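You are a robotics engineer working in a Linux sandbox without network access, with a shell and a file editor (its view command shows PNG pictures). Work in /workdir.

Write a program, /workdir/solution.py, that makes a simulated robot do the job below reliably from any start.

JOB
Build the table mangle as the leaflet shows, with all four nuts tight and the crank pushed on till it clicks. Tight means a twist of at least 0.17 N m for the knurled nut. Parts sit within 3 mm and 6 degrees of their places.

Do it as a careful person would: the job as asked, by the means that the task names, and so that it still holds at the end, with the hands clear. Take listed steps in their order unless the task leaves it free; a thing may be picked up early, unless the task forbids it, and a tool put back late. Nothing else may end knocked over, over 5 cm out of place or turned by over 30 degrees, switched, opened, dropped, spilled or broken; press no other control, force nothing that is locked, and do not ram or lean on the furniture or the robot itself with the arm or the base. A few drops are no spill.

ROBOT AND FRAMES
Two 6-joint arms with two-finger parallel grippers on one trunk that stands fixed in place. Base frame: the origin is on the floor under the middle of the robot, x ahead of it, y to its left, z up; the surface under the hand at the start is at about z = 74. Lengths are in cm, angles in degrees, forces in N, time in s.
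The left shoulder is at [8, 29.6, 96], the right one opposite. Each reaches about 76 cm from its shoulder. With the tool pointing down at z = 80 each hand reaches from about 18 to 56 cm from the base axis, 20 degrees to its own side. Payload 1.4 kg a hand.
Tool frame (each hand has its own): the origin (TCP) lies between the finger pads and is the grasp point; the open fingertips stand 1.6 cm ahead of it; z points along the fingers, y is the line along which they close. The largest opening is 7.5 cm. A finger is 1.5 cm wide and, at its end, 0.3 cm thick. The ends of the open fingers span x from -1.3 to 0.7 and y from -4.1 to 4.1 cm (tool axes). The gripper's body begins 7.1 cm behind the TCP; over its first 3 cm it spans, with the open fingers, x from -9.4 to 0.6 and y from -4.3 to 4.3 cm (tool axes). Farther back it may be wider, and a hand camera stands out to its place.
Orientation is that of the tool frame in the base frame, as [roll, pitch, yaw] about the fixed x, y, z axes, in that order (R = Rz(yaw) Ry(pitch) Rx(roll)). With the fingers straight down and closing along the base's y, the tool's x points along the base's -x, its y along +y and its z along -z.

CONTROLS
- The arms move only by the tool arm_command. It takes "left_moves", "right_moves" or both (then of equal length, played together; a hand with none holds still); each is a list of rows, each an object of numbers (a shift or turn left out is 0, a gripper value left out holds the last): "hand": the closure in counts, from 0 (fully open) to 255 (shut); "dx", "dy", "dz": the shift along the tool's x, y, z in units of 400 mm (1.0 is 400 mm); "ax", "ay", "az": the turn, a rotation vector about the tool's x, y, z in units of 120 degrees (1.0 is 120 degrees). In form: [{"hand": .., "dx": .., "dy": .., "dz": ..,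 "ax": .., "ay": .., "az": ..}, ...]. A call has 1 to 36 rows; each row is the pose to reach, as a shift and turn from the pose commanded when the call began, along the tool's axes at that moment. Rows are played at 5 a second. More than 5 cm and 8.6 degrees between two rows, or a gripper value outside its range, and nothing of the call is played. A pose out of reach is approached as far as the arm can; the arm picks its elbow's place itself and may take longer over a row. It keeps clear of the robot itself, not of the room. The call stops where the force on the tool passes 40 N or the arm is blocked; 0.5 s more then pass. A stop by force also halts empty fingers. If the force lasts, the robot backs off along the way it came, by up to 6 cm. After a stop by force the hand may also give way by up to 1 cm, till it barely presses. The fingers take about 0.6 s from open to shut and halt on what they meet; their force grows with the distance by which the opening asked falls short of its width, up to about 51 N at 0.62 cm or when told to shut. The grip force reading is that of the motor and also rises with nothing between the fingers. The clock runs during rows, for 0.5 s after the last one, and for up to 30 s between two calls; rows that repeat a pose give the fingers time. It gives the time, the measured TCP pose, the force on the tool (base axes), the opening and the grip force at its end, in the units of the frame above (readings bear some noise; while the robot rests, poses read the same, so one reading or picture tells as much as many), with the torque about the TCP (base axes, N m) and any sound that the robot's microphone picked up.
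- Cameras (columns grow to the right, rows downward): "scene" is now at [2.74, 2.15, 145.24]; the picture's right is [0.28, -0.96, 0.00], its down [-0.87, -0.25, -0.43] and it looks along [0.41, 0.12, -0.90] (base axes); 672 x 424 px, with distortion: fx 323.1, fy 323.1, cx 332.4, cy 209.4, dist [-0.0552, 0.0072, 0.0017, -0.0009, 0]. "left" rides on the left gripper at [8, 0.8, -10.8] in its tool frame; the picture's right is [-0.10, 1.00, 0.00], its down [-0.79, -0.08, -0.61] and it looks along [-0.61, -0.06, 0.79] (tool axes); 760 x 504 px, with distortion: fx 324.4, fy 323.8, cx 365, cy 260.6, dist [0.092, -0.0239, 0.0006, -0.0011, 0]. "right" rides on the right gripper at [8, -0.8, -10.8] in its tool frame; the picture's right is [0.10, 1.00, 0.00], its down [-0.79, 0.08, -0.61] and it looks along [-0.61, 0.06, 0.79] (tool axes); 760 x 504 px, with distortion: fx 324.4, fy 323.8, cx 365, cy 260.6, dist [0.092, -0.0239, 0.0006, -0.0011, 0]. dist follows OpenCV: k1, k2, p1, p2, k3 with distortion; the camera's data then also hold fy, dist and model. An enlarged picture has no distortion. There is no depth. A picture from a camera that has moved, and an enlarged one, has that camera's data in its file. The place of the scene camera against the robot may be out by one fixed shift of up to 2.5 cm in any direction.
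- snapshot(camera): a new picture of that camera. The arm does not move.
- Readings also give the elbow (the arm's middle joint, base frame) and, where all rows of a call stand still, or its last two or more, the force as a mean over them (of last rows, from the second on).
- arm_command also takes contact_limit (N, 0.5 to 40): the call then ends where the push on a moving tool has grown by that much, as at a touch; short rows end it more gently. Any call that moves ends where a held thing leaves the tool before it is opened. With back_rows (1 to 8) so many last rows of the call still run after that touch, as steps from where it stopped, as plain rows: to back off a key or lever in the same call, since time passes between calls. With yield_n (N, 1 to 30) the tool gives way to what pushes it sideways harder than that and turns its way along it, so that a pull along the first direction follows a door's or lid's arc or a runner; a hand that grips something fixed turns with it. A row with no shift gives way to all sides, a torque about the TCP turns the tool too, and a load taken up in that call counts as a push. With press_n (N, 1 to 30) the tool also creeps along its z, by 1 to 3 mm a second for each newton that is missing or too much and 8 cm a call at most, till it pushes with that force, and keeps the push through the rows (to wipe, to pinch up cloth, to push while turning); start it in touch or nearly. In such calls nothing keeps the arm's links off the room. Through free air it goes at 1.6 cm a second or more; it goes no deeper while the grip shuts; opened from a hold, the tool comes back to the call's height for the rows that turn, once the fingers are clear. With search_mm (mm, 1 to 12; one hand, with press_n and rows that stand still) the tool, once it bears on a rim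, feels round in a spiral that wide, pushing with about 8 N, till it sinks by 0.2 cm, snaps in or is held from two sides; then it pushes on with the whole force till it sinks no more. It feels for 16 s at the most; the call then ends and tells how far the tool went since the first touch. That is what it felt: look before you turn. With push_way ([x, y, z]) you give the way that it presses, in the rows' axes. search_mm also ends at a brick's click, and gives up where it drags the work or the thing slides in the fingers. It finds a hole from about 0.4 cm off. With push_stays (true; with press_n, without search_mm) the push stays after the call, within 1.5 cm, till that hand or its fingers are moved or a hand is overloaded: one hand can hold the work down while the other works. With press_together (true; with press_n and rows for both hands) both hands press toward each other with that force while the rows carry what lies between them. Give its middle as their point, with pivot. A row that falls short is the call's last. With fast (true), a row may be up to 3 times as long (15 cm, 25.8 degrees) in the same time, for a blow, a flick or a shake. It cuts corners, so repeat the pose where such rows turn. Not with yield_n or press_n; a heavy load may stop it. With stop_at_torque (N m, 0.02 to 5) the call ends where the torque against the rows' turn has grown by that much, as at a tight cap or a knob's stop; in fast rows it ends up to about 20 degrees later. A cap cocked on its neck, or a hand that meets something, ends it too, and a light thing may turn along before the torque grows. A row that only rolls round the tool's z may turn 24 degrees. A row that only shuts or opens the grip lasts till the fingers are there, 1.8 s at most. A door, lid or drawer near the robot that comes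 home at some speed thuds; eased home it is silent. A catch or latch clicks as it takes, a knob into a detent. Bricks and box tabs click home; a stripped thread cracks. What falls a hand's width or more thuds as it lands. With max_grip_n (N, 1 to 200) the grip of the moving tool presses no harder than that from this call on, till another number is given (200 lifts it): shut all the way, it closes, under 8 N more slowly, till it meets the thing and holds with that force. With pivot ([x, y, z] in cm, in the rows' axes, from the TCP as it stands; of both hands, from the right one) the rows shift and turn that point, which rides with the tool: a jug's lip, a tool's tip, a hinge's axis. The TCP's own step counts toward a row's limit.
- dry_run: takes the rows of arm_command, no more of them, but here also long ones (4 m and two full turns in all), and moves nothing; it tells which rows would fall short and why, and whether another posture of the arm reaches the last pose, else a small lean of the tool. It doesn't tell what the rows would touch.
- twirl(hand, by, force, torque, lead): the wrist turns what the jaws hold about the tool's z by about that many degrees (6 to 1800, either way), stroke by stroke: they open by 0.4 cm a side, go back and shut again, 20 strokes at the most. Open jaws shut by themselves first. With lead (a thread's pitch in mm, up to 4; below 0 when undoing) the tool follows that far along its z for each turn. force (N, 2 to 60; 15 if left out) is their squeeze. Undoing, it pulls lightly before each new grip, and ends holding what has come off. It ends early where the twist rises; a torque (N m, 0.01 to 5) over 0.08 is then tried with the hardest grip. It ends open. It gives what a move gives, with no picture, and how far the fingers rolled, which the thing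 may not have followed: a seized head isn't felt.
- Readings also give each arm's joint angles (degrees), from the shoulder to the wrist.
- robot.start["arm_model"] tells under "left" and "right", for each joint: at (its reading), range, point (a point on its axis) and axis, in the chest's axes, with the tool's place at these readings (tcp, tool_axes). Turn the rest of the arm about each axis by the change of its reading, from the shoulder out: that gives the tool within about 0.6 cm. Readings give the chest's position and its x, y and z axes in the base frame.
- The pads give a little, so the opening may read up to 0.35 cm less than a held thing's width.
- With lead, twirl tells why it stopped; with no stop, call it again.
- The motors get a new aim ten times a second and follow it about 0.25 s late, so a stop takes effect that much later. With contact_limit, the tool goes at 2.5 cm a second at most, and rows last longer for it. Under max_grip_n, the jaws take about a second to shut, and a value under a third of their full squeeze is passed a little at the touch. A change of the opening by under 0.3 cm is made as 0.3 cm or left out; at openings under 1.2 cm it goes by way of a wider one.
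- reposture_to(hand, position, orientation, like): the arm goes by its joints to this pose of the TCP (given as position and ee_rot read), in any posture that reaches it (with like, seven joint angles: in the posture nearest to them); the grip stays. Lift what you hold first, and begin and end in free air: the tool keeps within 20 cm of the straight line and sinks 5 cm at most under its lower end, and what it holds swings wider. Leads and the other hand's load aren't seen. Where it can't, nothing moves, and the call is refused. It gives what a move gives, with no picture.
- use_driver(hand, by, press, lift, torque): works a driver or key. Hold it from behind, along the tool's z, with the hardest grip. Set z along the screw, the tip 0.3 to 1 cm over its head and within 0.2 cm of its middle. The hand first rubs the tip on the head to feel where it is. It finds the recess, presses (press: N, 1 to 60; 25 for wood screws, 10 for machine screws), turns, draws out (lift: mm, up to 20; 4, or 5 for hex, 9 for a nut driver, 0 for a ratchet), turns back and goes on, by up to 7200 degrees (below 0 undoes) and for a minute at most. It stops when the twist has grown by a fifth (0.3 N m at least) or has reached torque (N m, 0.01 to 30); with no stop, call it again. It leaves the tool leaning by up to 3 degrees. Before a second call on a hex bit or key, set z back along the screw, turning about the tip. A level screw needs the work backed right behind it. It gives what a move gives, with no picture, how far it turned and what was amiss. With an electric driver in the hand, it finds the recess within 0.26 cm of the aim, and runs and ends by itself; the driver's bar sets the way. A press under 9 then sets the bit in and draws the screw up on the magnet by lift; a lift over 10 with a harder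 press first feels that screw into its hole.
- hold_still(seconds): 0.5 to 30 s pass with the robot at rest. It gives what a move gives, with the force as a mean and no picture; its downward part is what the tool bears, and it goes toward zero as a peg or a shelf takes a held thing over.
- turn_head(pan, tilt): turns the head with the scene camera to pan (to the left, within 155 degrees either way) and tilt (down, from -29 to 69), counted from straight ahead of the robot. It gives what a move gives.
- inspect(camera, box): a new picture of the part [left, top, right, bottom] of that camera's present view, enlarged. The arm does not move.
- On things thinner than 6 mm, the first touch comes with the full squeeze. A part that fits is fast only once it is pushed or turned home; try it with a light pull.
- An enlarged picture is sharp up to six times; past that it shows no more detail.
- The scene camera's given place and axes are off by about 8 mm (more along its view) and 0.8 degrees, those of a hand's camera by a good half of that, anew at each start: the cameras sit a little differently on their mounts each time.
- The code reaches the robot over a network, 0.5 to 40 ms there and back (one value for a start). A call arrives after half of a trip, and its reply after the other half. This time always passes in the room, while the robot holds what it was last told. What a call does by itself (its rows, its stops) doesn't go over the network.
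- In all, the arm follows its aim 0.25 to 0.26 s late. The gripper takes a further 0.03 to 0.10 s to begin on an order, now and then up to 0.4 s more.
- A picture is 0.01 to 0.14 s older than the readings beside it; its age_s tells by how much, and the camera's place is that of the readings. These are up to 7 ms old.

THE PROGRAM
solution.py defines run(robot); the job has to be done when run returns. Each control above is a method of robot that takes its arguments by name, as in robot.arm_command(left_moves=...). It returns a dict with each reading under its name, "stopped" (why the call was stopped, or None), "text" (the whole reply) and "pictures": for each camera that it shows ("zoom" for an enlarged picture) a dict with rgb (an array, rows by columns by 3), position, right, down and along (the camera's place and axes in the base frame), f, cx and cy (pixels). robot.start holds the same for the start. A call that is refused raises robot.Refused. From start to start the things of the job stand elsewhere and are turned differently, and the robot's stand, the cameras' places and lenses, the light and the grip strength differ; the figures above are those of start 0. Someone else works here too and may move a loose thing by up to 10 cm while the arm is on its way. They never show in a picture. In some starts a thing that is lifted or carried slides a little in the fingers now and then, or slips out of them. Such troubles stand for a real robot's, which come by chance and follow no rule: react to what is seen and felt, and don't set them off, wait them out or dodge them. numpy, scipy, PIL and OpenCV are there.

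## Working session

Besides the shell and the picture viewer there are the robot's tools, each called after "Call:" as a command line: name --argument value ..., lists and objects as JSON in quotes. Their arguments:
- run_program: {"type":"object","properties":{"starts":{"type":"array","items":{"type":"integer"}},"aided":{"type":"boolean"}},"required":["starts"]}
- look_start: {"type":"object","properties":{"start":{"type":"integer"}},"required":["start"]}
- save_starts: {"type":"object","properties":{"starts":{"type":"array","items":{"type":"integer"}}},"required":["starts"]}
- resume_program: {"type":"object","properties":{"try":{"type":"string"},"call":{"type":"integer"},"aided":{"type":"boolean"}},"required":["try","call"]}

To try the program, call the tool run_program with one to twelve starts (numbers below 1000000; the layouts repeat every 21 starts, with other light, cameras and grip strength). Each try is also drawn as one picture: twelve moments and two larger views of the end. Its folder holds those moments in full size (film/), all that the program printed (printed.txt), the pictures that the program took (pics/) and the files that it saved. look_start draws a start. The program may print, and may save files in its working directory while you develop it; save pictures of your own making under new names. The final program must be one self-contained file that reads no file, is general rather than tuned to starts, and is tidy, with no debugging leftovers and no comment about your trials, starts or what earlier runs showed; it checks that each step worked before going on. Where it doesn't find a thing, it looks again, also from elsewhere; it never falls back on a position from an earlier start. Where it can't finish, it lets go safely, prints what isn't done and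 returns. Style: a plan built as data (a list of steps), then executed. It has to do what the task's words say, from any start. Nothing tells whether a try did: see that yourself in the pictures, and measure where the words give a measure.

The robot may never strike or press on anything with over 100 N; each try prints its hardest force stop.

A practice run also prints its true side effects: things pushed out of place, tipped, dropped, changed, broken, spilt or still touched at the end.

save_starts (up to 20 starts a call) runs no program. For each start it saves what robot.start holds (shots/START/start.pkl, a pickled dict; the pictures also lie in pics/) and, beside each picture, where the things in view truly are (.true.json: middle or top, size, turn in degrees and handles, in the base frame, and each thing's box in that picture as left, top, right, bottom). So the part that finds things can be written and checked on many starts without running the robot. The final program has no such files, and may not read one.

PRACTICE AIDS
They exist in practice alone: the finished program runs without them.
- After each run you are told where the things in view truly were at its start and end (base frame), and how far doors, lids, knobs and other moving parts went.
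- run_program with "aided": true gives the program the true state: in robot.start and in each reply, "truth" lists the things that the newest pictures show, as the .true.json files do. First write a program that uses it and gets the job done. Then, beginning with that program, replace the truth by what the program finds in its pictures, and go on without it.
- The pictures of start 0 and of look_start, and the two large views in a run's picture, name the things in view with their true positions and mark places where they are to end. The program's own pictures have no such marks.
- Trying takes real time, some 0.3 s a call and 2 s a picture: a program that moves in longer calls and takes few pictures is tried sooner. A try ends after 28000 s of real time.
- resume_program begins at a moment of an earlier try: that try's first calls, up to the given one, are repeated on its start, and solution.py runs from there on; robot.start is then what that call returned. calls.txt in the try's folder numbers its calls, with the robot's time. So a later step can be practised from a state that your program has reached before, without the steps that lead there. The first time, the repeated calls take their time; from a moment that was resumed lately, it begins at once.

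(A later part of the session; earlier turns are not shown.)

```bash
cd /workdir/dev; cat job.py
```

```text
from move import *
from contextlib import suppress

# ---------------------------------------------------------------- the plan

class Step:
    """Something to do with a part: its place in the frame, the way that it comes from, and how far out along it it enters.

    A part is let go at one of its release lengths, with the fingers opened by spare, in any of its free turns.
    It goes in straight, unless it has a path: motions, each with a level force."""

    def __init__(self, action, kind, place, entry, way=UP, releases=(0.,), spare=1., path=(), turns=(np.eye(4),),
                 leeway=(0.6, 0.5, 5.)):
        self.action, self.kind, self.place, self.entry, self.way = action, kind, place, entry, np.array(way, float)
        self.releases, self.spare, self.path, self.turns, self.leeway = releases, spare, path, turns, leeway

    def home(self, place):
        """The part's right place, in the turn that is nearest to some pose."""
        if len(self.turns) > 1:
            return self.place @ turn_x(heading(place[1:3, 1]))
        return self.kind.nearest(self.place, place)

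    def seats(self, place):
        """The poses in which a part may have come to sit: anywhere on its way in, beside its pin, or canted if it is large."""
        home, shape = self.home(place), self.kind.shape
        lengths = np.arange(-THREAD * (self.kind is NUT), self.entry + 0.5, 0.3)
        seats = [shift(*self.way * length) @ home @ turn for length in lengths for turn in self.turns]
        if self.kind in PINNED:
            seats += [shift(x, y) @ seats[0] for x, y in np.vstack([circle(1.1, n=12), circle(1.6, n=16)])]
        if not self.kind.small and len(self.turns) == 1:
            seats += [raised(home, length / 2) @ turn(sign * math.degrees(length / 2 / half)) for length in lengths[1:] for sign in (1, -1)
                      for turn, half in ((turn_y, shape.hi[0]), (turn_x, shape.hi[1])) if length < 0.4 * half]
        return seats

    def misfit(self, place):
        """How far a pose stands out along the way in, lies beside it, and is tilted."""
        home = self.home(place)
        shifts = apply(place, self.kind.shape.corners) - apply(home, self.kind.shape.corners)
        return (shifts @ self.way).max(), np.linalg.norm(np.cross(shifts.mean(0), self.way)), gap(place, home)[1]


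ENDS = (CHEEK, -CHEEK)
STUDS = [(x, y) for x in ENDS for y in (STUD, -STUD)]
DRIVE_AXIS, TOP_AXIS, NUT_SEAT, THREAD = 8.2, 13.15, 20.12, 0.6
CRANK_PLACE, HUB_END, HANDLE, HANDLE_RADIUS = shift(15.1, 0, DRIVE_AXIS), (2.92, 0, 0), (6.5, 0, -5.7), 1.45
SHAFT_TIP, HUB_TIP, FLOAT = 14.4, 18.25, 0.18
# The pan goes between its ribs with one corner first, is pushed against the end rib, then against the side rib, and laid flat.
PAN_CORNER = shift(10, -2.75, BASE_TOP)
ROCKING = [(PAN_CORNER @ shift(x, y, z) @ turn_y(pitch) @ turn_x(roll) @ inv(PAN_CORNER), force) for x, y, z, pitch, roll, *force in
           [(-0.45, 0.45, 0.85, 4, 9, 0, 0), (-0.45, 0.45, 0, 4, 9, 0, 0), (0, 0.45, 0, 3.5, 9, 3.5, 0), (0, 0.45, 0.22, 3, 9, 3.5, 0),
            (0, 0.45, 0.1, 0, 9, 3.5, 0), (0, 0, 0.05, 0, 9, 2.5, -4), (0, 0, 0.27, 0, 9, 2.5, -4), (0, 0, 0.12, 0, 0, 2.5, -4),
            (0, 0, -0.2, 0, 0, 1, -2), (0, 0, -0.2, 0, 0, 0, 0)]]
PLAN = [Step('set_up', FRAME, np.eye(4), 0.),
        Step('fit', PAN, shift(z=BASE_TOP), 0.5, path=ROCKING, leeway=(0.26, 0.3, 3.5)),
        *[Step('fit', WOOD, shift(x, 0, SLOT_FLOOR), 10.65, releases=(7., 7.7, 8.4, 9.1)) for x in ENDS],
        Step('fit', DRIVE_ROLLER, shift(z=DRIVE_AXIS), 8.85),
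        Step('fit', TOP_ROLLER, shift(z=TOP_AXIS), 3.9),
        Step('turn', FRAME, np.eye(4), 0.),
        *[Step('fit', BRASS, shift(x, 0, 13.5), 2.75, releases=(0.8, 1.4)) for x in ENDS],
        *[Step('fit', SPRING, shift(x, 0, 16.5), 1.2, spare=0.8, leeway=(0.7, 0.6, 10.)) for x in ENDS],
        Step('fit', RAIL, shift(z=SPACER_TOP), 2.1),
        *[step for x, y in STUDS for step in (Step('fit', NUT, shift(x, y, NUT_SEAT + THREAD), 0.7, releases=(0.1,), leeway=(0.55, 0.3, 8.)),
                                              Step('tighten', NUT, shift(x, y, NUT_SEAT), THREAD, spare=1.1))],
        *[Step('fit', BOARD, shift(0, y, BRACKET_TOP), 1.5, releases=(0., 0.7), spare=0.7, leeway=(0.45, 0.5, 5.))
          for y in (BOARD_PEG, -BOARD_PEG)],
        Step('fit', CRANK, CRANK_PLACE, 2.1, way=(1, 0, 0), releases=(0.5,), turns=ABOUT_X, leeway=(1.7, 0.5, 8.)),
        Step('click', CRANK, CRANK_PLACE, 2.1, way=(1, 0, 0), turns=ABOUT_X),
        Step('centre', DRIVE_ROLLER, shift(z=DRIVE_AXIS), 0.),
        Step('hang', CRANK, CRANK_PLACE, 0.)]
PRESSED, PINNED = (WOOD, BRASS, DRIVE_ROLLER, TOP_ROLLER, RAIL, BOARD), (SPRING, NUT)
HOVER, BRINK, PECK, WIGGLE, POKE_RUN_UP, UNFIT = 1.2, 0.35, 0.14, 1.2, 4., 30.
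PECKS = [[(0, 0)], [(0, 0), (-1, 0), (1, 0), (-2, 0), (2, 0)], [(0, -1), (0, 1), (-3, 0), (3, 0)], [(-1, -1), (1, 1), (-1, 1), (1, -1)],
         [(-4, 0), (4, 0), (0, -2), (0, 2)]]
PITCH, LEAST_STROKE, LONGEST_STROKE = 0.1, 60., 112.5
RUNNING_GRIP, SEATING_TWIST, TIGHT_TWIST, LEAST_TWIST = 25., 0.18, 0.36, 0.28


def step_for(kind):
    """The first step that deals with a part of some kind."""
    return next(step for step in PLAN if step.kind is kind)


# ---------------------------------------------------------------- fitting the parts

class Fitter(Mover):
    """Fits parts into the frame."""

    def gauge(self, arm, first):
        """Measures the frame and the held part in the same pictures."""
        thing = arm.held
        thing.T = arm.T @ arm.in_hand
        views = [self.pictured(arm, thing, 2.5)] + ([arm.look()] if thing.kind.small else [])
        if not any(self.see_held(arm, views, slide) for slide in (0.12, 0.5, 1.2)[first:]):
            raise Trouble(f'the {thing.kind.name} is not to be made out in the fingers')
        side = self.side_view(thing)
        if self.see_frame(views, 0.4 if first else 0.12, side, arm) < 0.25:
            raise Astray('the frame is not where it was')
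        if first and side and not thing.kind.small:
            self.see_held(arm, views + side, 0.4)
            self.see_frame(views, 0.12, side, arm)

    def on_way(self, arm, step, place, length):
        """The pose of the tool with its part some length out from its place."""
        return self.frame.T @ shift(*step.way * length) @ place @ inv(arm.in_hand)

    def length_out(self, arm, step, place):
        return step.way @ (inv(self.frame.T) @ arm.T @ arm.in_hand - place)[:3, 3]

    def approach(self, arm, step, place):
        """Carries the held part to where its way in begins, far enough out for the errors of the map."""
        lengths = step.entry + HOVER + np.arange(0, 6.1, 0.75)
        q, room = arm.joints(np.array([self.on_way(arm, step, place, length) for length in lengths]))
        relief, load = self.relief(), apply(arm.in_hand, step.kind.skin)
        clear = np.mean([arm.free(q, relief, arm.opening, margin, load, shy=False) for margin in (0., 0.3, 0.6, 1.2)], 0)
        self.go(arm, self.on_way(arm, step, place, lengths[np.argmax(np.minimum(1, clear + lengths / 100) * (room > 4))]))

    def align(self, arm, step, place, release):
        """Brings the held part to the brink of its way in, till the pictures ask for no more change."""
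        length, first = max(step.entry + HOVER, self.length_out(arm, step, place)), None
        for _ in range(6):
            before = self.on_way(arm, step, place, length)
            if first:
                self.set_frame(first[0])
                arm.in_hand = first[1]
            self.gauge(arm, not first)
            distance, angle = gap(before @ arm.in_hand, self.on_way(arm, step, place, length) @ arm.in_hand)
            change = distance + math.radians(angle) * step.kind.shape.radius
            trace('align', step.kind.name, length, change, untwist(inv(self.frame.T @ place) @ arm.held.T) * UNITS, 'sag', arm.sag * UNITS)  #DEV
            if not first:
                self.check_room(arm, step, place, release)
            elif change < 0.15:
                break
            if change > 0.6:
                arm.reach(self.on_way(arm, step, place, length), 0.5)
            if not first and length < step.entry + HOVER + 1.6:
                first = self.frame.T, arm.in_hand
            length = step.entry + (BRINK if first else HOVER)
            arm.reach(self.on_way(arm, step, place, length), 0.3 if first else 0.8)

    def lower(self, arm, step, place, release):
        """Takes the held part along its way to where it is let go. Returns whether it got there."""
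        if step.path:
            for motion, force in step.path:
                if arm.push(self.frame.T @ motion @ place @ inv(twist(arm.sag) @ arm.in_hand), self.frame.T[:3, :2] @ force):
                    return False
                trace('rock', untwist(inv(self.frame.T @ step.place) @ arm.T @ arm.in_hand @ inv(place) @ step.place) * UNITS, np.array(arm['wrist_force']) @ self.frame.T[:3, :3])  #DEV
            trace('rocked', untwist(inv(self.frame.T @ place) @ arm.T @ arm.in_hand) * UNITS, np.array(arm['wrist_force']))  #DEV
            return self.length_out(arm, step, place) < 0.6
        length, end = step.entry + BRINK, release - 0.12
        while length > end:
            length = max(end, length - (0.9 if length > step.entry - 1 or length < 2 else 2.))
            arm.feel(self.on_way(arm, step, place, length), 0.2 if length > step.entry - 1 else 0.4, 22.)
            trace('lower', length, untwist(inv(self.frame.T @ place) @ arm.T @ arm.in_hand) * UNITS, np.array(arm['wrist_force']))  #DEV
            if self.length_out(arm, step, place) > length + 0.25 and not self.is_in(arm, step, place, release):
                return False
        return True

    def is_in(self, arm, step, place, release):
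        """Whether the held part is at the end of its way, as far as the arm's readings tell."""
        return self.length_out(arm, step, place) < release + min(0.5, (step.entry - release) / 2)

    def check_room(self, arm, step, place, release):
        """Raises Trouble if the hand would meet the frame on the way in, as the part lies in the fingers."""
        motions = [shift(*step.way * length) for length in np.arange(release, step.entry + 1, 0.7)] + [motion for motion, _ in step.path]
        room = min(FRAME.shape.distance(apply(motion @ place @ inv(arm.in_hand), hand(arm.opening)[2])).min() for motion in motions)
        trace('room', room)  #DEV
        if room < 0:
            raise Trouble(f'the {step.kind.name} lies badly in the fingers')

    def insert(self, arm, step, place, release):
        """Puts the held part in; where it catches, draws it back and tries a little to one side."""
        self.approach(arm, step, place)
        for pecks in PECKS:
            self.check_grip(arm)
            self.align(arm, step, place, release)
            sideways = unit(np.cross(step.way, (arm.held.centre - (arm.T @ arm.mount)[:3, 3]) @ self.frame.T[:3, :3]))
            for a, b in pecks:
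                aim = shift(*PECK * (a * np.cross(sideways, step.way) + b * sideways)) @ place
                if a or b:
                    arm.reach(self.on_way(arm, step, aim, step.entry + BRINK), 0.3)
                if self.lower(arm, step, aim, release):
                    with suppress(Trouble):
                        self.gauge(arm, False)
                    trace('in?', untwist(inv(self.frame.T @ place) @ arm.T @ arm.in_hand) * UNITS)  #DEV
                    if step.path or self.is_in(arm, step, place, release):
                        return
                arm.reach(self.on_way(arm, step, aim, step.entry + HOVER), 0.6)
        raise Trouble(f'the {step.kind.name} does not go in')

    def try_pin(self, arm, step):
        """Makes sure that a held nut or spring sits round its pin: it does not follow the hand to either side."""
        aim, start, gone = arm.aim, arm.T, 0.
        for side in (1, -1):
            arm.move([aim @ shift(y=side * WIGGLE)] * 2, 0.6)
            gone = max(gone, abs((inv(start) @ arm.T)[1, 3]))
            trace('wiggle', step.kind.name, untwist(inv(start) @ arm.T) * UNITS, np.array(arm['wrist_force']))  #DEV
        arm.move([aim] * 2, 0.6)
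        if gone > 0.55 * WIGGLE:
            raise Trouble(f'the {step.kind.name} has missed its pin')

    def try_stud(self, arm, step, place):
        """Makes sure that a held nut bears on the thread of its stud."""
        arm.glide([raised(arm.aim, -0.65)] * 2, 0.2, contact_limit=16.)
        trace('stud', self.length_out(arm, step, place), np.array(arm['wrist_force']))  #DEV
        if self.length_out(arm, step, place) < -0.45:
            raise Trouble('the nut has missed its stud')
        arm.move(arm.T @ inv(twist(arm.sag)))

    def see_fitted(self, arm, thing, step):
        """Measures where a part has come to sit. Returns the score of the fit and the pose in the frame's coordinates."""
        views = [arm.look()] + ([self.pictured(arm, thing, 2.)] if thing.kind.small else [])
        side = self.side_view(thing)
        if self.see_frame(views, 0.3, side, arm, thing) < 0.25:
            raise Astray('the frame is not where it was')
        starts = list(self.frame.T @ step.seats(thing.place))
        hold = stiffness(0.2, (2. if len(step.turns) == 1 else 10., 2., 2.))
        score, T, _ = best_fit(views + side, thing.shape, starts, hold, 0.1 if len(step.turns) == 1 else 0.3, self.cover(thing), 6, 0.04)
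        trace('fitted', thing.kind.name, score, untwist(inv(self.frame.T @ step.home(inv(self.frame.T) @ T)) @ T) * UNITS, view=views[-1], items=[(thing.shape, T)])  #DEV
        return score, inv(self.frame.T) @ T

    def assign(self, thing, place):
        thing.place, thing.T = place, self.frame.T @ place

    def look_at(self, thing):
        """Brings a hand's camera to where it has a good view of a fitted part. Returns the arm."""
        return self.visit(apply(thing.T, thing.kind.skin[::1 + len(thing.kind.skin) // 20]), 16, 26) or self.left

    def verify(self, arm, thing, step):
        """Checks that a part sits in its place, and presses it down if it has stuck on its way there.

        Otherwise the part counts as loose again, and Trouble is raised."""
        misfits = []
        for attempt in range(3):
            arm = arm if arm and not attempt else self.look_at(thing)
            score, place = self.see_fitted(arm, thing, step)
            trace('verify', score, step.misfit(place))  #DEV
            misfits += [step.misfit(place)] * bool(score > 0.4)
            if score > 0.4 and np.less([misfits[-1], np.median(misfits, 0)], step.leeway).all():
                self.assign(thing, place if thing.kind is CRANK else step.home(place))
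                return
            if attempt == 1 and score > 0.4 and thing.kind in PRESSED:
                self.assign(thing, place)
                top = np.r_[apply(place, thing.shape.centre)[:2], apply(place, thing.shape.corners)[:, 2].max()]
                with suppress(NoGrip):
< truncated lines 245-276 >
        direction, clicked, force, gone = self.frame.T[:3, :3] @ way, arm.clicked, 0., -1.
        arm.feel(self.frame.T @ T)
        for _ in range(30):
            off = (inv(self.frame.T) @ arm.T - T)[:3, 3]
            trace('poked', force, -direction @ arm['wrist_force'], off, gap(self.frame.T @ T, arm.T)[1], arm.clicked)  #DEV
            force, gone = force + 2.5 * (off @ way < gone + 0.1), off @ way
            if arm.clicked != clicked or force > most or gone > depth - 0.05 or np.linalg.norm(np.cross(off, way)) > 1.2:
                break
            if arm.push(self.frame.T @ shift(*way * min(gone + 0.25, depth)) @ T, force * direction):
                break
        arm.push(arm.T, 0 * UP)
        arm.move(self.frame.T @ shift(*-way * POKE_RUN_UP) @ T, 1.)
        arm.settle()

    def adjust(self, measure, leeway, most):
        """Pokes at the assembly till a measure, which gives the spot, the way and the distance to go, is within some leeway."""
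        extra, last = 0., None
        for _ in range(5):
            spot, way, distance = measure()
            if distance < leeway:
                return
            extra, last = extra + 0.15 if last is not None and last @ way > 0 else 0., way
            self.poke(spot, way, most, distance + extra)
        raise Trouble('a part does not stay where it is pushed')

    def crank_cost(self):
        """How hard it will be to fit the crank, press it home and let it hang, as the frame stands."""
        step, relief = step_for(CRANK), self.relief(*[t for t in self.of_kind(*PARTS) if t not in self.assembly])
        costs = [UNFIT, self.poke_for(apply(CRANK_PLACE, HUB_END), -step.way, relief)[0],
                 min(10, self.poke_for((-SHAFT_TIP, 0, DRIVE_AXIS), step.way, relief)[0] / 2)]
        with suppress(NoGrip):
            costs[0] = cheapest(list(self.stations(step, relief)))[0].costs.min()
        clear = self.relief(*self.of_kind(*PARTS)).clear(apply(self.frame.T @ CRANK_PLACE @ np.array(ABOUT_X), CRANK.skin), 0.5, 0)
        trace('crank end', level(self.frame.T), np.array(costs), clear.mean())  #DEV
        return min(UNFIT, sum(costs) + 3 * (not clear.all()) + UNFIT * (not clear[0]))

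    def set_up(self, step):
        """Puts the frame within reach, and lets its x point to the end at which the crank is better fitted."""
        self.place_frame()
        rollers, poses, costs = self.find(DRIVE_ROLLER), self.frame.T @ HALF_TURN, []
        for T in poses:
            self.set_frame(T)
            cost = UNFIT
            with suppress(NoGrip):
                cost = self.legs_for(rollers, list(self.stations(step_for(DRIVE_ROLLER), self.relief(*self.of_kind(*PARTS[1:])))))[3]
            costs.append(min(cost, UNFIT) + self.crank_cost())
            trace('roller end', cost, costs[-1])  #DEV
        self.set_frame(poses[np.argmin(costs)])

    def turn(self, step):
        """Moves the frame again if the crank is out of reach; with the rollers off their cradle there is more room."""
        if self.crank_cost() >= UNFIT:
            self.place_frame()

    def click(self, step):
        """Presses the crank home."""
        crank = self.fitted_before(step)
        if not self.left.clicked:
            self.poke(apply(crank.place, HUB_END), -step.way, 30.)
        self.verify(None, crank, PLAN[PLAN.index(step) - 1])
        if not self.left.clicked:
            raise Trouble('the crank does not click')

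    def crank_swing(self):
        """Where, which way and how far the crank's handle has to be pushed to hang straight down."""
        step = step_for(CRANK)
        crank = self.fitted(step)
        score, place = self.see_fitted(self.look_at(crank), crank, step)
        if score < 0.35:
            raise Trouble('the crank is not to be made out')
        self.assign(crank, place)
        angle = heading(place[1:3, 1])
        way = turn_x(angle - np.clip(angle, -30, 30) / 2)[:3, 1] * -np.sign(angle)
        trace('swing', angle)  #DEV
        return apply(place, HANDLE) - HANDLE_RADIUS * way, way, math.radians(min(30, abs(angle))) * -HANDLE[2]

    def hang(self, step):
        """Turns the crank till it hangs straight down."""
        self.adjust(self.crank_swing, 0.4, 12.)

    def end_float(self):
        """Where, which way and how far the roller that has slid most along its axis has to be pushed back."""
        steps, floats = [step_for(DRIVE_ROLLER), step_for(TOP_ROLLER)], []
        tips = np.vstack([apply(self.frame.T @ step.place, ring(circle(0.6), 0, -SHAFT_TIP - 0.3)[::3]) for step in steps])
        arm = self.visit(tips, 16, 24) or self.left
        views = [arm.look(tips, 3.), arm.look()]
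        if self.see_frame(views, 0.4, self.side_view(), arm) < 0.25:
            raise Astray('the frame is not where it was')
        for step in steps:
            starts = [self.frame.T @ shift(x) @ step.place for x in np.arange(-0.45, 0.46, 0.15)]
            score, T, _ = best_fit(views[:1], SHAFT_END, starts, stiffness((0.3, 0.05, 0.05), 0.1), 0.06, self.cover(self.fitted(step)), 4, 0.035)
            trace('float', score, (inv(self.frame.T) @ T)[:3, 3], view=views[0], items=[(SHAFT_END, T)])  #DEV
            if score < 0.35:
                raise Trouble(f'the end of the {step.kind.name} is not to be made out')
            floats.append((inv(self.frame.T) @ T)[0, 3])
        k = int(abs(floats[0]) < FLOAT)
        tip = -SHAFT_TIP if floats[k] < 0 else (HUB_TIP, SHAFT_TIP)[k]
        return apply(steps[k].place, (tip + floats[k], 0, 0)), np.array([-np.sign(floats[k]), 0, 0]), abs(floats[k])

    def centre(self, step):
        """Pushes the rollers back to the middle, from where the push on the crank has slid them."""
        self.adjust(self.end_float, FLOAT, 20.)

    def stations(self, step, relief):
        """The poses at which the part of a step may be let go, each with its release length."""
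        stations, F = {}, self.frame.T
        for k, release in enumerate(step.releases):
            motions = [shift(*step.way * length) for length in np.linspace(0, step.entry + HOVER - release, 4)]
            motions += [raised(motion, 0.8) for motion, _ in step.path]
            if step.action == 'tighten':
                motions += [shift(z=length) @ step.place @ turn_z(-angle) @ inv(step.place)
                            for length in (0, step.entry) for angle in np.linspace(0, LEAST_STROKE, 3)]
            for turn in step.turns:
                T = F @ shift(*step.way * release) @ step.place @ turn
                stations[Station(step.kind, T, self.arms, relief, F @ motions @ inv(F), step.spare, k)] = release
        return stations

    def find(self, kind):
        """The loose things of some kind; what is missing is looked for first."""
        self.take_stock([kind])
        loose = [t for t in self.of_kind(kind) if t.place is None]
        if not loose:
            self.seen[:] = False
            raise Trouble(f'no {kind.name} is to be seen')
        return [t for t in loose if self.in_frame(t)] or loose

    def fit(self, step):
        """Fetches a part, puts it in its place, lets go and checks how it sits."""
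        arm, thing = None, self.fitted(step)
        if thing is None:
            things = self.find(step.kind)
            stations = self.stations(step, self.relief(*things))
            arm, station, T = self.fetch(things, list(stations))
            thing, place = arm.held, shift(*-step.way * stations[station]) @ inv(self.frame.T) @ T
            self.left.clicked = self.right.clicked = False
            self.insert(arm, step, place, stations[station])
            if step.kind in PINNED:
                self.try_pin(arm, step)
            if step.kind is NUT:
                self.try_stud(arm, step, place)
            arm.open(arm.width + step.spare)
            arm.held = None
            self.assign(thing, place)
            arm.withdraw(raised(arm.aim, 3))
        self.verify(arm, thing, step)

    def fitted(self, step):
        """The part that has been put in the place of a step, or None."""
        placed = [t for t in self.of_kind(step.kind) if t.place is not None]
        return next((t for t in placed if np.linalg.norm((t.place - step.place)[:2, 3]) < 2.5), None)

    def fitted_before(self, step):
        """The part that the step before has fitted; that step is done again if the part has come loose."""
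        if self.fitted(step) is None:
            self.fit(PLAN[PLAN.index(step) - 1])
        return self.fitted(step)

    def stroke_angles(self, arm, step, place, relief):
        """The angles about its stud through which a nut can be turned in one stroke."""
        angles = np.arange(-LONGEST_STROKE, LONGEST_STROKE + 1, 7.5)
        q, room = arm.joints(np.array([[self.on_way(arm, step, place @ turn_z(-a), length) for a in angles] for length in (0, step.entry)]))
        ok = ((room > 4) & arm.free(q, relief, arm.width + step.spare, shy=False)).all(0)
        ok |= (angles >= 0) & (angles <= LEAST_STROKE)
        stretch = np.cumsum(~ok)
        angles = angles[ok & (stretch == stretch[len(angles) // 2])]
        return angles[np.abs(angles - np.median(angles) - 1) <= LONGEST_STROKE / 2 + 3.7]

    def see_nut(self, arm, nut, step, length, careful=False):
        """Measures how far a nut on its stud stands over its seat."""
        views = [self.pictured(arm, nut, 3.5)]
        side = self.side_view(nut) if careful else []
        self.see_frame(views + [arm.look()] if careful else views, 0.3 if careful else 0.1, side, arm)
        views += side
        starts = [self.frame.T @ shift(z=length + dz) @ step.place for dz in np.arange(-0.6, 0.61, 0.2)]
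        score, T, _ = best_fit(views, nut.shape, starts, stiffness((0.005, 0.005, 0.3), 0.2), 0.07, self.cover(nut), 3, 0.035)
        length = (inv(self.frame.T @ step.place) @ T)[2, 3]
        trace('nut', score, length, view=views[0], items=[(nut.shape, T)])  #DEV
        if score < 0.4:
            arm.withdraw(raised(arm.aim, 3))
            self.verify(None, nut, PLAN[PLAN.index(step) - 1])
            raise Trouble('the nut is not to be made out on its stud')
        self.assign(nut, shift(z=max(length, 0)) @ step.place)
        return length

    def try_twist(self, arm, poses):
        """Turns a nut by small steps with the hardest grip till it resists as a tight one. Returns the greatest twist."""
        arm.close()
        twists = []
        for T in between(poses[0], poses[4], 1., 2.5):
            arm.move([T] * 2)
            twists.append(arm['torque'][2])
            if twists[-1] > TIGHT_TWIST or len(twists) > 3 and max(twists) < SEATING_TWIST:
                break
        trace('twists', np.array(twists))  #DEV
        return np.mean(sorted(twists)[-2:])

    def tighten(self, step):
        """Runs a nut down its stud stroke by stroke, and turns it tight."""
        nut = self.fitted_before(step)
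        relief = self.relief(nut)
        station, k, turn, g = cheapest(list(self.stations(step, relief)))
        arm, place = self.arms[k], step.place @ NUT.turns[turn]
        arm.in_hand, arm.width = inv(NUT.grips[g]), NUT.widths[g]
        angles, opening = self.stroke_angles(arm, step, place, relief), arm.width + step.spare
        self.go(arm, self.on_way(arm, step, place, step.entry + HOVER + 0.6), opening)
        length = self.see_nut(arm, nut, step, (nut.place - step.place)[2, 3], True)
        arm.reach(self.on_way(arm, step, place, length))
        arm.sweep_through([self.on_way(arm, step, place @ turn_z(-a), length) for a in angles[angles <= 0][::-1]])
        seated, advance = False, PITCH * np.ptp(angles) / 360
        for count in range(int(2 * THREAD / advance)):
            if count % 5 == 0 or seated:
                length = self.see_nut(arm, nut, step, length)
            poses = [self.on_way(arm, step, place @ turn_z(-a), max(0, length) - 0.04) for a in angles]
            if gap(arm.aim, poses[0])[0] > 0.08:
                arm.move(poses[0])
            if (seated or length < -0.12) and self.try_twist(arm, poses) > LEAST_TWIST and length < 0.22:
                arm.move(arm.T)
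                arm.open(opening)
                arm.withdraw(raised(arm.aim, 3))
                return
            now = int(np.argmin([gap(T, arm.aim)[1] for T in poses]))
            seated = arm.sweep_through(poses[now:], 255, max_grip_n=RUNNING_GRIP, stop_at_torque=SEATING_TWIST)
            trace('stroke', length, untwist(inv(poses[-1]) @ arm.T) * UNITS, np.array(arm['wrist_force']), arm['torque'][2], arm['width'])  #DEV
            now = int(np.argmin([gap(T, arm.aim)[1] for T in poses]))
            arm.sweep_through(poses[now::-1], closure_for(opening))
            length -= advance
        raise Trouble('the nut does not come tight')

    def recover(self, trouble):
        """Gets the hands clear and empty after a trouble."""
        for arm in self.arms:
            if arm.held:
                with suppress(Trouble):
                    self.check_grip(arm)
            arm.back_off(self.relief())
            if arm.held:
                arm.shunned.append(arm.destination)
                self.put_down(arm)
        if isinstance(trouble, Astray):
            self.refind_frame()
            self.follow_frame(self.look_at(self.frame), 1.5)

    def persist(self, action, *arguments, tries=24):
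        """Does something, and begins it again after each trouble."""
        last = None
        for _ in range(tries):
            try:
                if last:
                    self.recover(last)
                return action(*arguments)
            except Exception as trouble:
                trace('TROUBLE', trouble if isinstance(trouble, Trouble) else traceback.format_exc())  #DEV
                last = trouble
        raise Trouble(last)

    def prepare(self):
        """Maps the table, and learns the errors of the arms and their cameras."""
        self.persist(self.map_table, tries=3)
        for arm, count in zip(self.arms, (9, 7)):
            arm.find_mount()
            self.persist(self.calibrate, arm, count, tries=3)
            self.persist(self.park, arm)
        self.persist(self.survey)
        self.persist(self.sweep, PARTS)

    def clear_hands(self):
        """Lets go of everything safely, and takes the hands away from the work."""
        with suppress(Trouble):
            self.persist(self.recover, None, tries=3)
        for arm in self.arms:
            with suppress(Trouble):
                self.persist(self.park, arm, 60, tries=3)


def run(robot):
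    fitter, steps = Fitter(robot), list(PLAN)
    try:
        fitter.prepare()
        while steps:
            fitter.persist(getattr(fitter, steps[0].action), steps[0])
            steps.pop(0)
    except Trouble as trouble:
        print(f'Gave up: {trouble}. Not done: ' + ', '.join(f'{step.action} ({step.kind.name})' for step in steps) + '.')
    else:
        print('The mangle is built.')
    fitter.clear_hands()
```

```bash
cd /workdir/dev; sed -n 240,278p job.py; cat find.py
```

```text
                return
            if attempt == 1 and score > 0.4 and thing.kind in PRESSED:
                self.assign(thing, place)
                top = np.r_[apply(place, thing.shape.centre)[:2], apply(place, thing.shape.corners)[:, 2].max()]
                with suppress(NoGrip):
                    self.poke(top, -step.way, 7.)
                    misfits.clear()
        thing.place, thing.T = None, self.frame.T @ place
        if score < 0.4:
            self.lose(thing, arm)
        raise Trouble(f'the {thing.kind.name} does not sit in its place')

    def poke_for(self, spot, way, relief, n=12000):
        """The cost, the arm and the tool's pose that suit best to press on a spot with the shut fingertips.

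        The spot, the way of the push and the pose are given in the frame's coordinates."""
        F, options = self.frame.T, []
        pointing = unit(way + 0.7 * self.rng.normal(size=(n, 3)))
        poses = fingertip_poses(np.array(spot), pointing[pointing @ way > 0], self.rng)
        for arm in self.arms:
            T = poses[arm.joints(F @ poses)[1] > 6][:500]
            q, room = arm.joints(np.array([F @ shift(*-way * length) @ T for length in np.linspace(0.8, POKE_RUN_UP, 3)]))
            ok = (room.min(0) > 4) & arm.free(q, relief, 0, 0.3, shy=False).all(0)
            give = np.abs(arm.strain(F @ T[ok], F[:3, :3] @ way * 25)).max(-1, initial=0)
            cost = give / 5 + 0.2 * np.maximum(0, 6 + give - room[:, ok].min(0)) + 2 * (1 - T[ok, :3, 2] @ way)
            options += [(c, arm, U) for c, U in zip(cost, T[ok])]
        return min(options, key=lambda o: o[0], default=(np.inf, None, None))

    def poke(self, spot, way, most, depth=2.):
        """Presses on a spot of the assembly harder and harder, till something clicks or the fingertips have gone some depth."""
        cost, arm, T = self.poke_for(spot, way, self.relief())
        if arm is None:
            raise NoGrip('no hand gets to where it has to press')
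        trace('poke', arm.side, cost, T[:3, 2], T[:3, 0], depth)  #DEV
        self.go(arm, self.frame.T @ shift(*-way * POKE_RUN_UP) @ T, 0.)
        self.see_frame([arm.look()], 0.5)
        arm.reach(self.frame.T @ shift(*-way) @ T)
        direction, clicked, force, gone = self.frame.T[:3, :3] @ way, arm.clicked, 0., -1.
        arm.feel(self.frame.T @ T)
from see import *

# ---------------------------------------------------------------- what is where

TABLE_MIDDLE = table_grid(1, (30, -20), (62, 65)).reshape(-1, 3)
ON_CRADLE = 0.9
FRAME_SIDES = Shape(FRAME.shape.solids[1:], spacing=5.)


class Stock:
    """The things that have been found, and the table that they lie on."""

    def __init__(self):
        self.things, self.outline, self.dropped = [], None, False
        self.grid = table_grid(1.)
        self.seen = np.zeros(self.grid.shape[:2], bool)

    def of_kind(self, *kinds):
        return [t for t in self.things if t.kind in kinds]

    def missing(self, kinds=PARTS):
        return [kind for kind in kinds if len(self.of_kind(kind)) < kind.count]

    @property
    def frame(self):
        return self.of_kind(FRAME)[0]

    @property
    def assembly(self):
        return [self.frame] + [t for t in self.things if t.place is not None]

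    def set_frame(self, T):
        self.frame.T = T
        for thing in self.things:
            if thing.place is not None:
                thing.T = T @ thing.place

    def carry(self, T):
        """Moves the whole map."""
        for thing in self.things:
            thing.T = T @ thing.T
        self.outline = apply(T, section(self.outline, 2, TABLE))[:, :2]

    def in_frame(self, thing):
        """Whether a loose thing has come to lie in or on the frame."""
        return (np.abs(apply(inv(self.frame.T), thing.centre)[:2]) < (15, 7.5)).all() or thing.centre[2] > TABLE + 5

    def cover(self, thing):
        """The things that may hide parts of a thing."""
        return [(t.shape, t.T, 0.05) for t in self.things
                if t is not thing and np.linalg.norm(t.centre - thing.centre) < t.shape.radius + thing.shape.radius + 12]

    def ground(self, points):
        """Points set down on the table, or on the flat things that lie there."""
        out = np.array(points, float)
        out[..., 2] = TABLE
        for thing in self.of_kind(PEG_BOARD, BOARD, CRADLE, FRAME):
            if thing.place is None:
                corners = thing.shape.solids[0].corners
                over = (np.abs(apply(inv(thing.T), out)[..., :2]) < corners.max(0)[:2]).all(-1)
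                out[..., 2] = np.where(over, np.maximum(out[..., 2], thing.T[2, 3] + corners[:, 2].max()), out[..., 2])
        return out

    def screen(self, scan, *without):
        """Hides the known things in a scan, but for the flat ones that others may lie on."""
        for thing in self.things:
            flat = thing.kind in (BOARD, PEG_BOARD) and thing.place is None or thing.kind is PAN and self.dropped
            if thing not in without and not flat and not (thing.kind is CRADLE and self.missing(ROLLERS)):
                shape = FRAME_SIDES if thing.kind is FRAME and self.dropped else thing.shape
                scan.hide(shape, thing.T, 0.25 * scan.scale(thing.centre))

    def find_large(self, scan, kind, height=0.1):
        """Adds the missing things of one kind that a scan shows."""
        step = 1.4 if kind is LEAFLET else 0.7
        spots = table_grid(step).reshape(-1, 3)
        spots = spots[(inset(self.outline, spots) > -3) & (self.ground(spots)[:, 2] < TABLE + 1.3)]
        uv = scan.view.project(spots + (0, 0, 1 if kind is FRAME else kind.shape.centre[2]))
        reach = 3 * scan.scale(scan.view.on_plane(scan.view.size / 2, TABLE)) if kind in (CRANK, RAIL) else 3
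        painted = cv2.morphologyEx((scan.paint(kind.paint) & ~scan.hidden).astype(np.uint8), cv2.MORPH_OPEN, disc(2.5))
        spots = spots[(lookup(cv2.dilate(painted, np.ones((int(2 * reach),) * 2)), uv) > 0) & scan.view.inside(uv, -100)]
        if kind in ROLLERS:
            spots = spots + (0, 0, ON_CRADLE)
        found = scan.best(kind, spots, 0.7 * step, 7 + kind.count, height=height) if len(spots) else []
        trace('large', kind.name, *[t.score for t in found[:4]])  #DEV
        for thing in found:
            apart = all(np.linalg.norm(thing.centre - t.centre) > 4 for t in self.things if t.kind is not CRADLE)
            if kind in self.missing([kind]) and thing.score > 0.3 and apart:
                self.things.append(thing)
                if kind not in (BOARD, PEG_BOARD):
                    scan.hide(thing.shape, thing.T, 0.25 * scan.scale(thing.centre))
        rollers = [t.T for t in self.of_kind(*ROLLERS) if t.place is None]
        if len(rollers) == 2 and gap(*rollers)[0] < 12 and self.missing([CRADLE]):
            middle = np.mean(rollers, 0)[:3, 3]
            self.things.append(Thing(CRADLE, on_table([middle[0], middle[1], heading(rollers[0][:, 0])])))
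            scan.hide(CRADLE.shape, self.things[-1].T, 0.8 * scan.scale(middle))

    def sunk(self, thing):
        """How deep a thing reaches into the table or the flat things on it."""
        points = apply(thing.T, thing.shape.points[::7])
        flats = [t for t in self.of_kind(PEG_BOARD, BOARD) if t.place is None]
        return max([TABLE - points[:, 2].min()] + [-t.shape.distance(apply(inv(t.T), points)).min() for t in flats])

    def identify(self, scan, paint, point, spread, count=3):
        """The small part of some paint that fits best near a point: lying level, or else tipped on an edge."""
        steps = np.arange(-spread, spread + 0.01, 0.2)
        spots = self.ground(point + np.array([(a, b, 0) for a in steps for b in steps]))
        around = section(circle(1.8 + spread / 2), 2, 0)
        uphill = (self.ground(point + around)[:, 2] - TABLE) @ around
        found = []
        for kind in [kind for kind in PARTS if kind.small and kind.paint == paint]:
            for height in np.unique(spots[:, 2].round(1)):
                found += [(t.score, t) for t in scan.best(kind, spots[spots[:, 2].round(1) == height], 0.2, count, height=0.01, tilt=0.3)]
            if np.linalg.norm(uphill) > 0.5 and kind is not SPRING and max(found, default=(0,), key=lambda f: f[0])[0] < 0.72:
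                for angle in (14, 30):
                    tip = pose(rot(unit(np.cross(uphill, (0, 0, 1))) * math.radians(angle)))
                    found += [(t.score - 0.06, t) for t in scan.best(kind, spots * (1, 1, 0) + (0, 0, TABLE), 0.2, count, tip, 0.1, 10)]
        return max(found, key=lambda f: f[0] - 0.15 * (self.sunk(f[1]) > 0.35), default=(0, None))[1]

    def find_small(self, scan, enlarge=None):
        """Adds the missing small parts that a scan shows; enlarge gives a closer scan of a place."""
        found = []
        for paint in sorted({kind.paint for kind in self.missing() if kind.small}):
            for point in scan.blobs(paint):
                thing = self.identify(scan, paint, point, 1.)
                if thing and thing.score > 0.15 and enlarge:
                    thing = self.identify(enlarge(thing.centre), paint, thing.centre, 0.6, 3)
                found += [thing] if thing else []
        found.sort(key=lambda t: -t.score)
        trace('small', *['%s %.2f' % (t.kind.name[:3], t.score) for t in found])  #DEV
        for thing in found:
            apart = all(np.linalg.norm(thing.centre - t.centre) > 1.7 for t in self.things if t.kind.small)
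            if self.missing([thing.kind]) and thing.score > 0.3 and apart:
                self.things.append(thing)
```

```bash
cd /workdir/dev; cat look.py
```

```text
from find import *

# ---------------------------------------------------------------- looking round

SCENE_TILES = [[x, y, x + 240, y + 151] for y in (0, 136, 273) for x in (0, 216, 432)]
LANDMARKS = (FRAME, BOARD, RAIL, PEG_BOARD, TOP_ROLLER, DRIVE_ROLLER)
LARGE = (RAIL, DRIVE_ROLLER, TOP_ROLLER, BOARD, PEG_BOARD, PAN, CRANK)
UNKNOWN_TABLE = Shape([box(16, 100, -70, 110, TABLE, TABLE + STUD_TOP + 1)])


class Lookout(Stock):
    """The robot's cameras and the arms that carry them."""

    def __init__(self, robot):
        super().__init__()
        self.robot, self.rng = robot, np.random.default_rng(1)
        self.left, self.right = self.arms = Arm(robot, 'left'), Arm(robot, 'right')
        self.left.other, self.right.other = self.right, self.left
        self.scene = self.scene_tint = self.last_place = None
        self.scene_fix, self.frame_in_scene, self.sightings = np.eye(4), np.eye(4), []

    def relief(self, *without):
        if not self.things:
            return Relief([(UNKNOWN_TABLE, np.eye(4))])
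        out = list(without) + [arm.held for arm in self.arms]
        return Relief([(t.shape, t.T) for t in self.things if t not in out])

    def carry(self, T):
        super().carry(T)
        self.scene_fix = T @ self.scene_fix
        self.sightings = [(arm, q, T @ seen, root) for arm, q, seen, root in self.sightings]

    def park(self, arm, swing=115):
        swing *= SIDES[arm.side]
        T = tool(swing, 8, 0, foot(arm.side) + apply(turn_z(swing), (21, 0, 5)))
        if gap(arm.T, T)[0] > 3:
            arm.travel(T, self.relief())

    def go(self, arm, T, opening=None, relief=None):
        """Takes an arm to a pose, with the other one out of its way."""
        other = arm.other
        if np.linalg.norm(other.balls()[:, None] - np.linspace(foot(arm.side), T[:3, 3], 6), axis=2).min() < 28:
            self.park(other, 45)
        arm.travel(T, relief or self.relief(), opening)

    def scene_view(self, points=None, spare=2., shade=3.):
        """The whole scene in a sharp picture, or the part of it that shows some points.

        What lies less than shade from the arms counts as hidden."""
        if points is None:
            self.scene = self.robot.snapshot(camera='scene')['pictures']['scene']
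            view = stitch(self.scene, [self.robot.inspect(camera='scene', box=b)['pictures']['zoom'] for b in SCENE_TILES])
        else:
            area = picture_box(self.scene, apply(inv(self.scene_fix @ View(self.scene).T), points), spare)
            view = View(self.robot.inspect(camera='scene', box=area)['pictures']['zoom'])
        view.T, view.cover = self.scene_fix @ view.T, [(ROBOT_BODY, np.eye(4), 0.5)] + self.left.bulk(shade) + self.right.bulk(shade)
        return view

    def scan(self, view, point, tint, *without, detail=22.):
        """Makes a view of the table near a point ready for a search for unknown things."""
        steps = np.arange(-1, 1, 0.02) * 0.6 * view.size[0] / view.f * np.linalg.norm(view.T[:3, 3] - point)
        region = np.array([(point[0] + a, point[1] + b, TABLE) for a in steps for b in steps])
        scan = Scan(view.shrunk(detail * np.linalg.norm(view.T[:3, 3] - point) / view.f), region, tint)
        self.screen(scan, *without)
        return scan

    def map_table(self):
        """Finds the table and the large things on it with the scene camera."""
        for arm in self.arms:
            self.park(arm)
        ahead = heading(self.robot.start['pictures']['scene']['along'])
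        for pan in (ahead, 20., 45., -5.):
            self.robot.turn_head(pan=float(pan), tilt=58.)
            view = self.scene_view(shade=1.5)
            cover, view.cover, self.things = view.cover, [], []
            scan = Scan(view, TABLE_MIDDLE)
            self.outline, self.scene_tint = scan.table(), scan.white[1:]
            for kind in (FRAME, LEAFLET, BOARD, PEG_BOARD, RAIL):
                self.find_large(scan, kind, 1.5)
            if self.of_kind(FRAME):
                break
        else:
            self.things = []
            raise Trouble('the frame is not to be seen')
        for _ in range(2):
            T = true_level(view, self.things) @ inv(view.T)
            self.carry(T)
            view.T = T @ view.T
        self.things, scan = [], Scan(view, TABLE_MIDDLE)
        for kind in (FRAME, LEAFLET):
            self.find_large(scan, kind)
        shown = scan.table()
        scan.keep_to(shown)
        scan.hide_all(cover[1:])
        self.outline = cv2.boxPoints(cv2.minAreaRect(shown)).astype(float)
        for kind in LARGE:
            self.find_large(scan, kind)
        trace('map', *[t.kind.name for t in self.things], view=view, items=[(t.shape, t.T) for t in self.things])  #DEV
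        if not self.of_kind(FRAME):
            self.things = []
            raise Trouble('the frame is not to be seen')

    def take_in(self, scan, enlarge, farthest):
        """Adds the missing things that a scan shows, and notes the bare table in it."""
        for kind in self.missing(LARGE):
            self.find_large(scan, kind, 0.3)
        self.find_small(scan, enlarge)
        low, high = scan.view.project(self.grid), scan.view.project(self.grid + (0, 0, 2))
        self.seen |= (scan.view.inside(low, 8) & scan.view.inside(high, 8) & ~lookup(scan.hidden, low) &
                      (np.linalg.norm(self.grid - scan.eye, axis=-1) < farthest))
        trace('missing', *[k.name for k in self.missing()], view=scan.view, items=[(t.shape, t.T) for t in self.things])  #DEV

    def survey(self):
        """Checks the map against the scene camera and looks for what is missing."""
        for arm in self.arms:
            self.park(arm)
        view = self.scene_view()
        scan = Scan(view, TABLE_MIDDLE, self.scene_tint)
        self.screen(scan)
        scan.keep_to(self.outline)
        self.take_in(scan, lambda point: self.scan(self.scene_view(point[None]), point, self.scene_tint), 150)

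    def refind_frame(self):
        """Looks for the frame afresh with the scene camera."""
        for arm in self.arms:
            self.park(arm)
        scan = Scan(self.scene_view(), TABLE_MIDDLE, self.scene_tint)
        spots = table_grid(0.7, self.frame.T[:2, 3] - 13, self.frame.T[:2, 3] + 13).reshape(-1, 3)
        found = scan.best(FRAME, spots, 0.5, 8)
        if found and found[0].score > 0.25:
            self.set_frame(on_table(level(FRAME.nearest(found[0].T, self.frame.T))))

    def take_stock(self, kinds):
        """Looks for the missing things of some kinds."""
        for search in (self.survey, lambda: self.sweep(kinds, self.last_place)):
            if self.missing(kinds):
                search()

    def viewpoints(self, arm, points, near, far, margin=3., n=4000):
        """Reachable tool poses from which the camera sees most of some points, with their joint angles."""
        u, middle = self.rng.uniform, points.mean(0)
        outward = heading(middle - foot(arm.side))
        R = (spin(2, np.radians(outward + u(-115, 115, n))) @ spin(1, np.radians(u(-42, 25, n))) @
             spin(0, np.radians(u(-25, 25, n))) @ TOOL_DOWN[:3, :3])
        aim = apply(arm.mount, unit(np.c_[u(-0.3, 0.3, n), u(-0.3, 0.5, n), np.ones(n)]) * u(near, far, (n, 1)))
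        T = np.tile(np.eye(4), (n, 1, 1))
        T[:, :3, :3], T[:, :3, 3] = R, middle - (R @ aim[..., None])[..., 0]
        q, room = arm.joints(T)
        T, q = T[room > 5], q[room > 5]
        ok = arm.free(q, self.relief(), FULL_OPENING, margin, shy=False)
        T, q = T[ok][:300], q[ok][:300]
        camera = View(arm.camera, arm.mount)
        uv = camera.pixels(apply(inv(T @ arm.mount), points))
        seen = camera.inside(uv, 15) & (lookup(camera.mask(hand(FULL_OPENING)[0], np.eye(4)), uv) == 0)
        eyes = np.repeat((T @ arm.mount)[:, :3, 3], len(points), 0)
        for shape, U in [(ROBOT_BODY, np.eye(4))] + [(t.shape, t.T) for t in self.things if not t.kind.small]:
            if shape.distance(apply(inv(U), points)).mean() > 0.3:
                X = apply(inv(U), np.tile(points, (len(T), 1)))
                seen &= ~shape.blocks(X, apply(inv(U), eyes), 0.2).reshape(seen.shape)
        share = seen.mean(1)
        ok = (share > 0.85 * share.max(initial=0)) & (share > 0.2)
        return T[ok], q[ok]

    def visit(self, points, near, far, arms=None):
        """Brings a hand's camera to where it looks down on some points. Returns the arm, or None."""
        middle = points.mean(0)
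        for arm in arms or sorted(self.arms, key=lambda a: np.linalg.norm(middle - foot(a.side)) - 8 * (a is self.left)):
            for stretch in (1, 1.6):
                T, q = self.viewpoints(arm, points, near, far * stretch) if arm.held is None else ([], [])
                if len(T):
                    rays = (T @ arm.mount)[:, :3, 3] - middle
                    cost = (np.abs(unit(rays)[:, 2] - 0.82) * 200 + np.linalg.norm(rays, axis=1) * 2 +
                            np.abs(q - arm.q)[:, 3:].max(1) / 4)
                    self.go(arm, T[np.argmin(cost)], FULL_OPENING)
                    return arm
        return None

    def sweep(self, kinds, near=None, looks=10):
        """Looks with the hands' cameras at the unseen parts of the table till some kinds are all found."""
        reach = np.min([np.linalg.norm((self.grid - foot(side))[..., :2], axis=-1) for side in SIDES], 0)
        open_ = (inset(self.outline, self.grid) > -3) & (reach < 70) & (self.relief().under(self.grid, 0.6) < TABLE + 1.3 + 3 * self.dropped)
        for _ in range(looks):
            wanted = self.missing(kinds)
            unseen = open_ & ~self.seen
            if not wanted or not unseen.any():
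                break
            likely = [near] if near is not None else [t.centre for t in self.things if t.kind.small == wanted[0].small]
            distance = np.linalg.norm(self.grid[:, :, None, :2] - np.array(likely + [foot('left')])[:, :2], axis=-1)
            weight = unseen * (0.02 + np.exp(-distance[..., :max(1, len(likely))].min(-1) / (8 if wanted[0].small else 25)))
            weight = cv2.GaussianBlur(weight, (0, 0), 3 if wanted[0].small else 6) * unseen
            middle = self.grid.reshape(-1, 3)[np.argmax(weight)]
            patch = unseen & (np.linalg.norm(self.grid - middle, axis=-1) < 10)
            points = self.grid[patch][::max(1, patch.sum() // 25)] + (0, 0, 1)
            open_ &= np.linalg.norm(self.grid - middle, axis=-1) > 5
            arm = self.visit(points, 22, 30)
            if arm:
                view = arm.look(points, 5 if wanted[0].small else 14)
                self.take_in(self.scan(view, middle, arm.tint, detail=13),
                             lambda point: self.scan(arm.look(point[None], 3.5), point, arm.tint), 50)

    def sight(self, arm, thing, spread):
        """Finds a landmark although the camera may point some degrees wrong, and learns the arm's errors from it."""
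        view = arm.look(apply(thing.T, thing.shape.corners), 1 + spread / 2)
        eye = shift(*view.T[:3, 3])
        grid = np.arange(-spread, spread + 0.1, 1.5)
        starts = [eye @ pose(rot(view.T[:3, :3] @ np.radians([a, b, 0]))) @ inv(eye) @ thing.T for a in grid for b in grid]
        score, T, information = best_fit([view], thing.shape, starts, stiffness(2, 3), 0.45, self.cover(thing))
        trace('sight', arm.side, thing.kind.name, score, gap(T, thing.T), view=view, items=[(thing.shape, T)])  #DEV
        if score < 0.42:
            return False
        A = adjoint(inv(view.tool) @ T)
        doubt = A @ (np.linalg.inv(information) + np.linalg.inv(stiffness(0.12, 0.25))) @ A.T
        root = np.linalg.cholesky(np.linalg.inv(doubt + np.linalg.inv(stiffness(0.08, 0.2)))).T
        self.sightings.append((arm, view.q, thing.T @ inv(T) @ view.tool, root))
        if arm.tint is None:
            arm.tint = Scan(view, table_grid(0.5).reshape(-1, 3)).white[1:]
        self.carry(fit_errors(self.arms, self.sightings))
        return True

    def calibrate(self, arm, count):
        """Looks at landmarks from poses spread over the arm's reach."""
        marks = [t for t in self.of_kind(*LANDMARKS) if np.linalg.norm((t.centre - foot(arm.side))[:2]) < 62 or t is self.frame]
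        for _ in range(count + 4):
            known = [s[1] for s in self.sightings if s[0] is arm]
            if len(known) >= count:
                break
            options = []
            for thing in [self.frame] if len(known) < 2 else self.rng.permutation(marks)[:3]:
                skin = apply(thing.T, thing.kind.skin[::len(thing.kind.skin) // 20])
                T, q = self.viewpoints(arm, skin, 20, 34 if known and thing is not self.frame else 55, 3. if known else 7.)
                apart = np.linalg.norm((q[:, None] - np.array(known + [arm.q])) * (2, 1, 1, 1, 1.5, 0.7), axis=2).min(1)
                options += [(a - np.abs(p - arm.q).max() / 5, U, thing) for a, U, p in zip(apart, T, q)]
            if options:
                _, T, thing = max(options, key=lambda o: o[0])
                self.go(arm, T, FULL_OPENING)
                self.sight(arm, thing, 3 if len(known) > 1 else 9)
        if sum(s[0] is arm for s in self.sightings) < count / 2:
            raise Trouble(f'the {arm.side} camera does not find the things that the scene camera shows')
```

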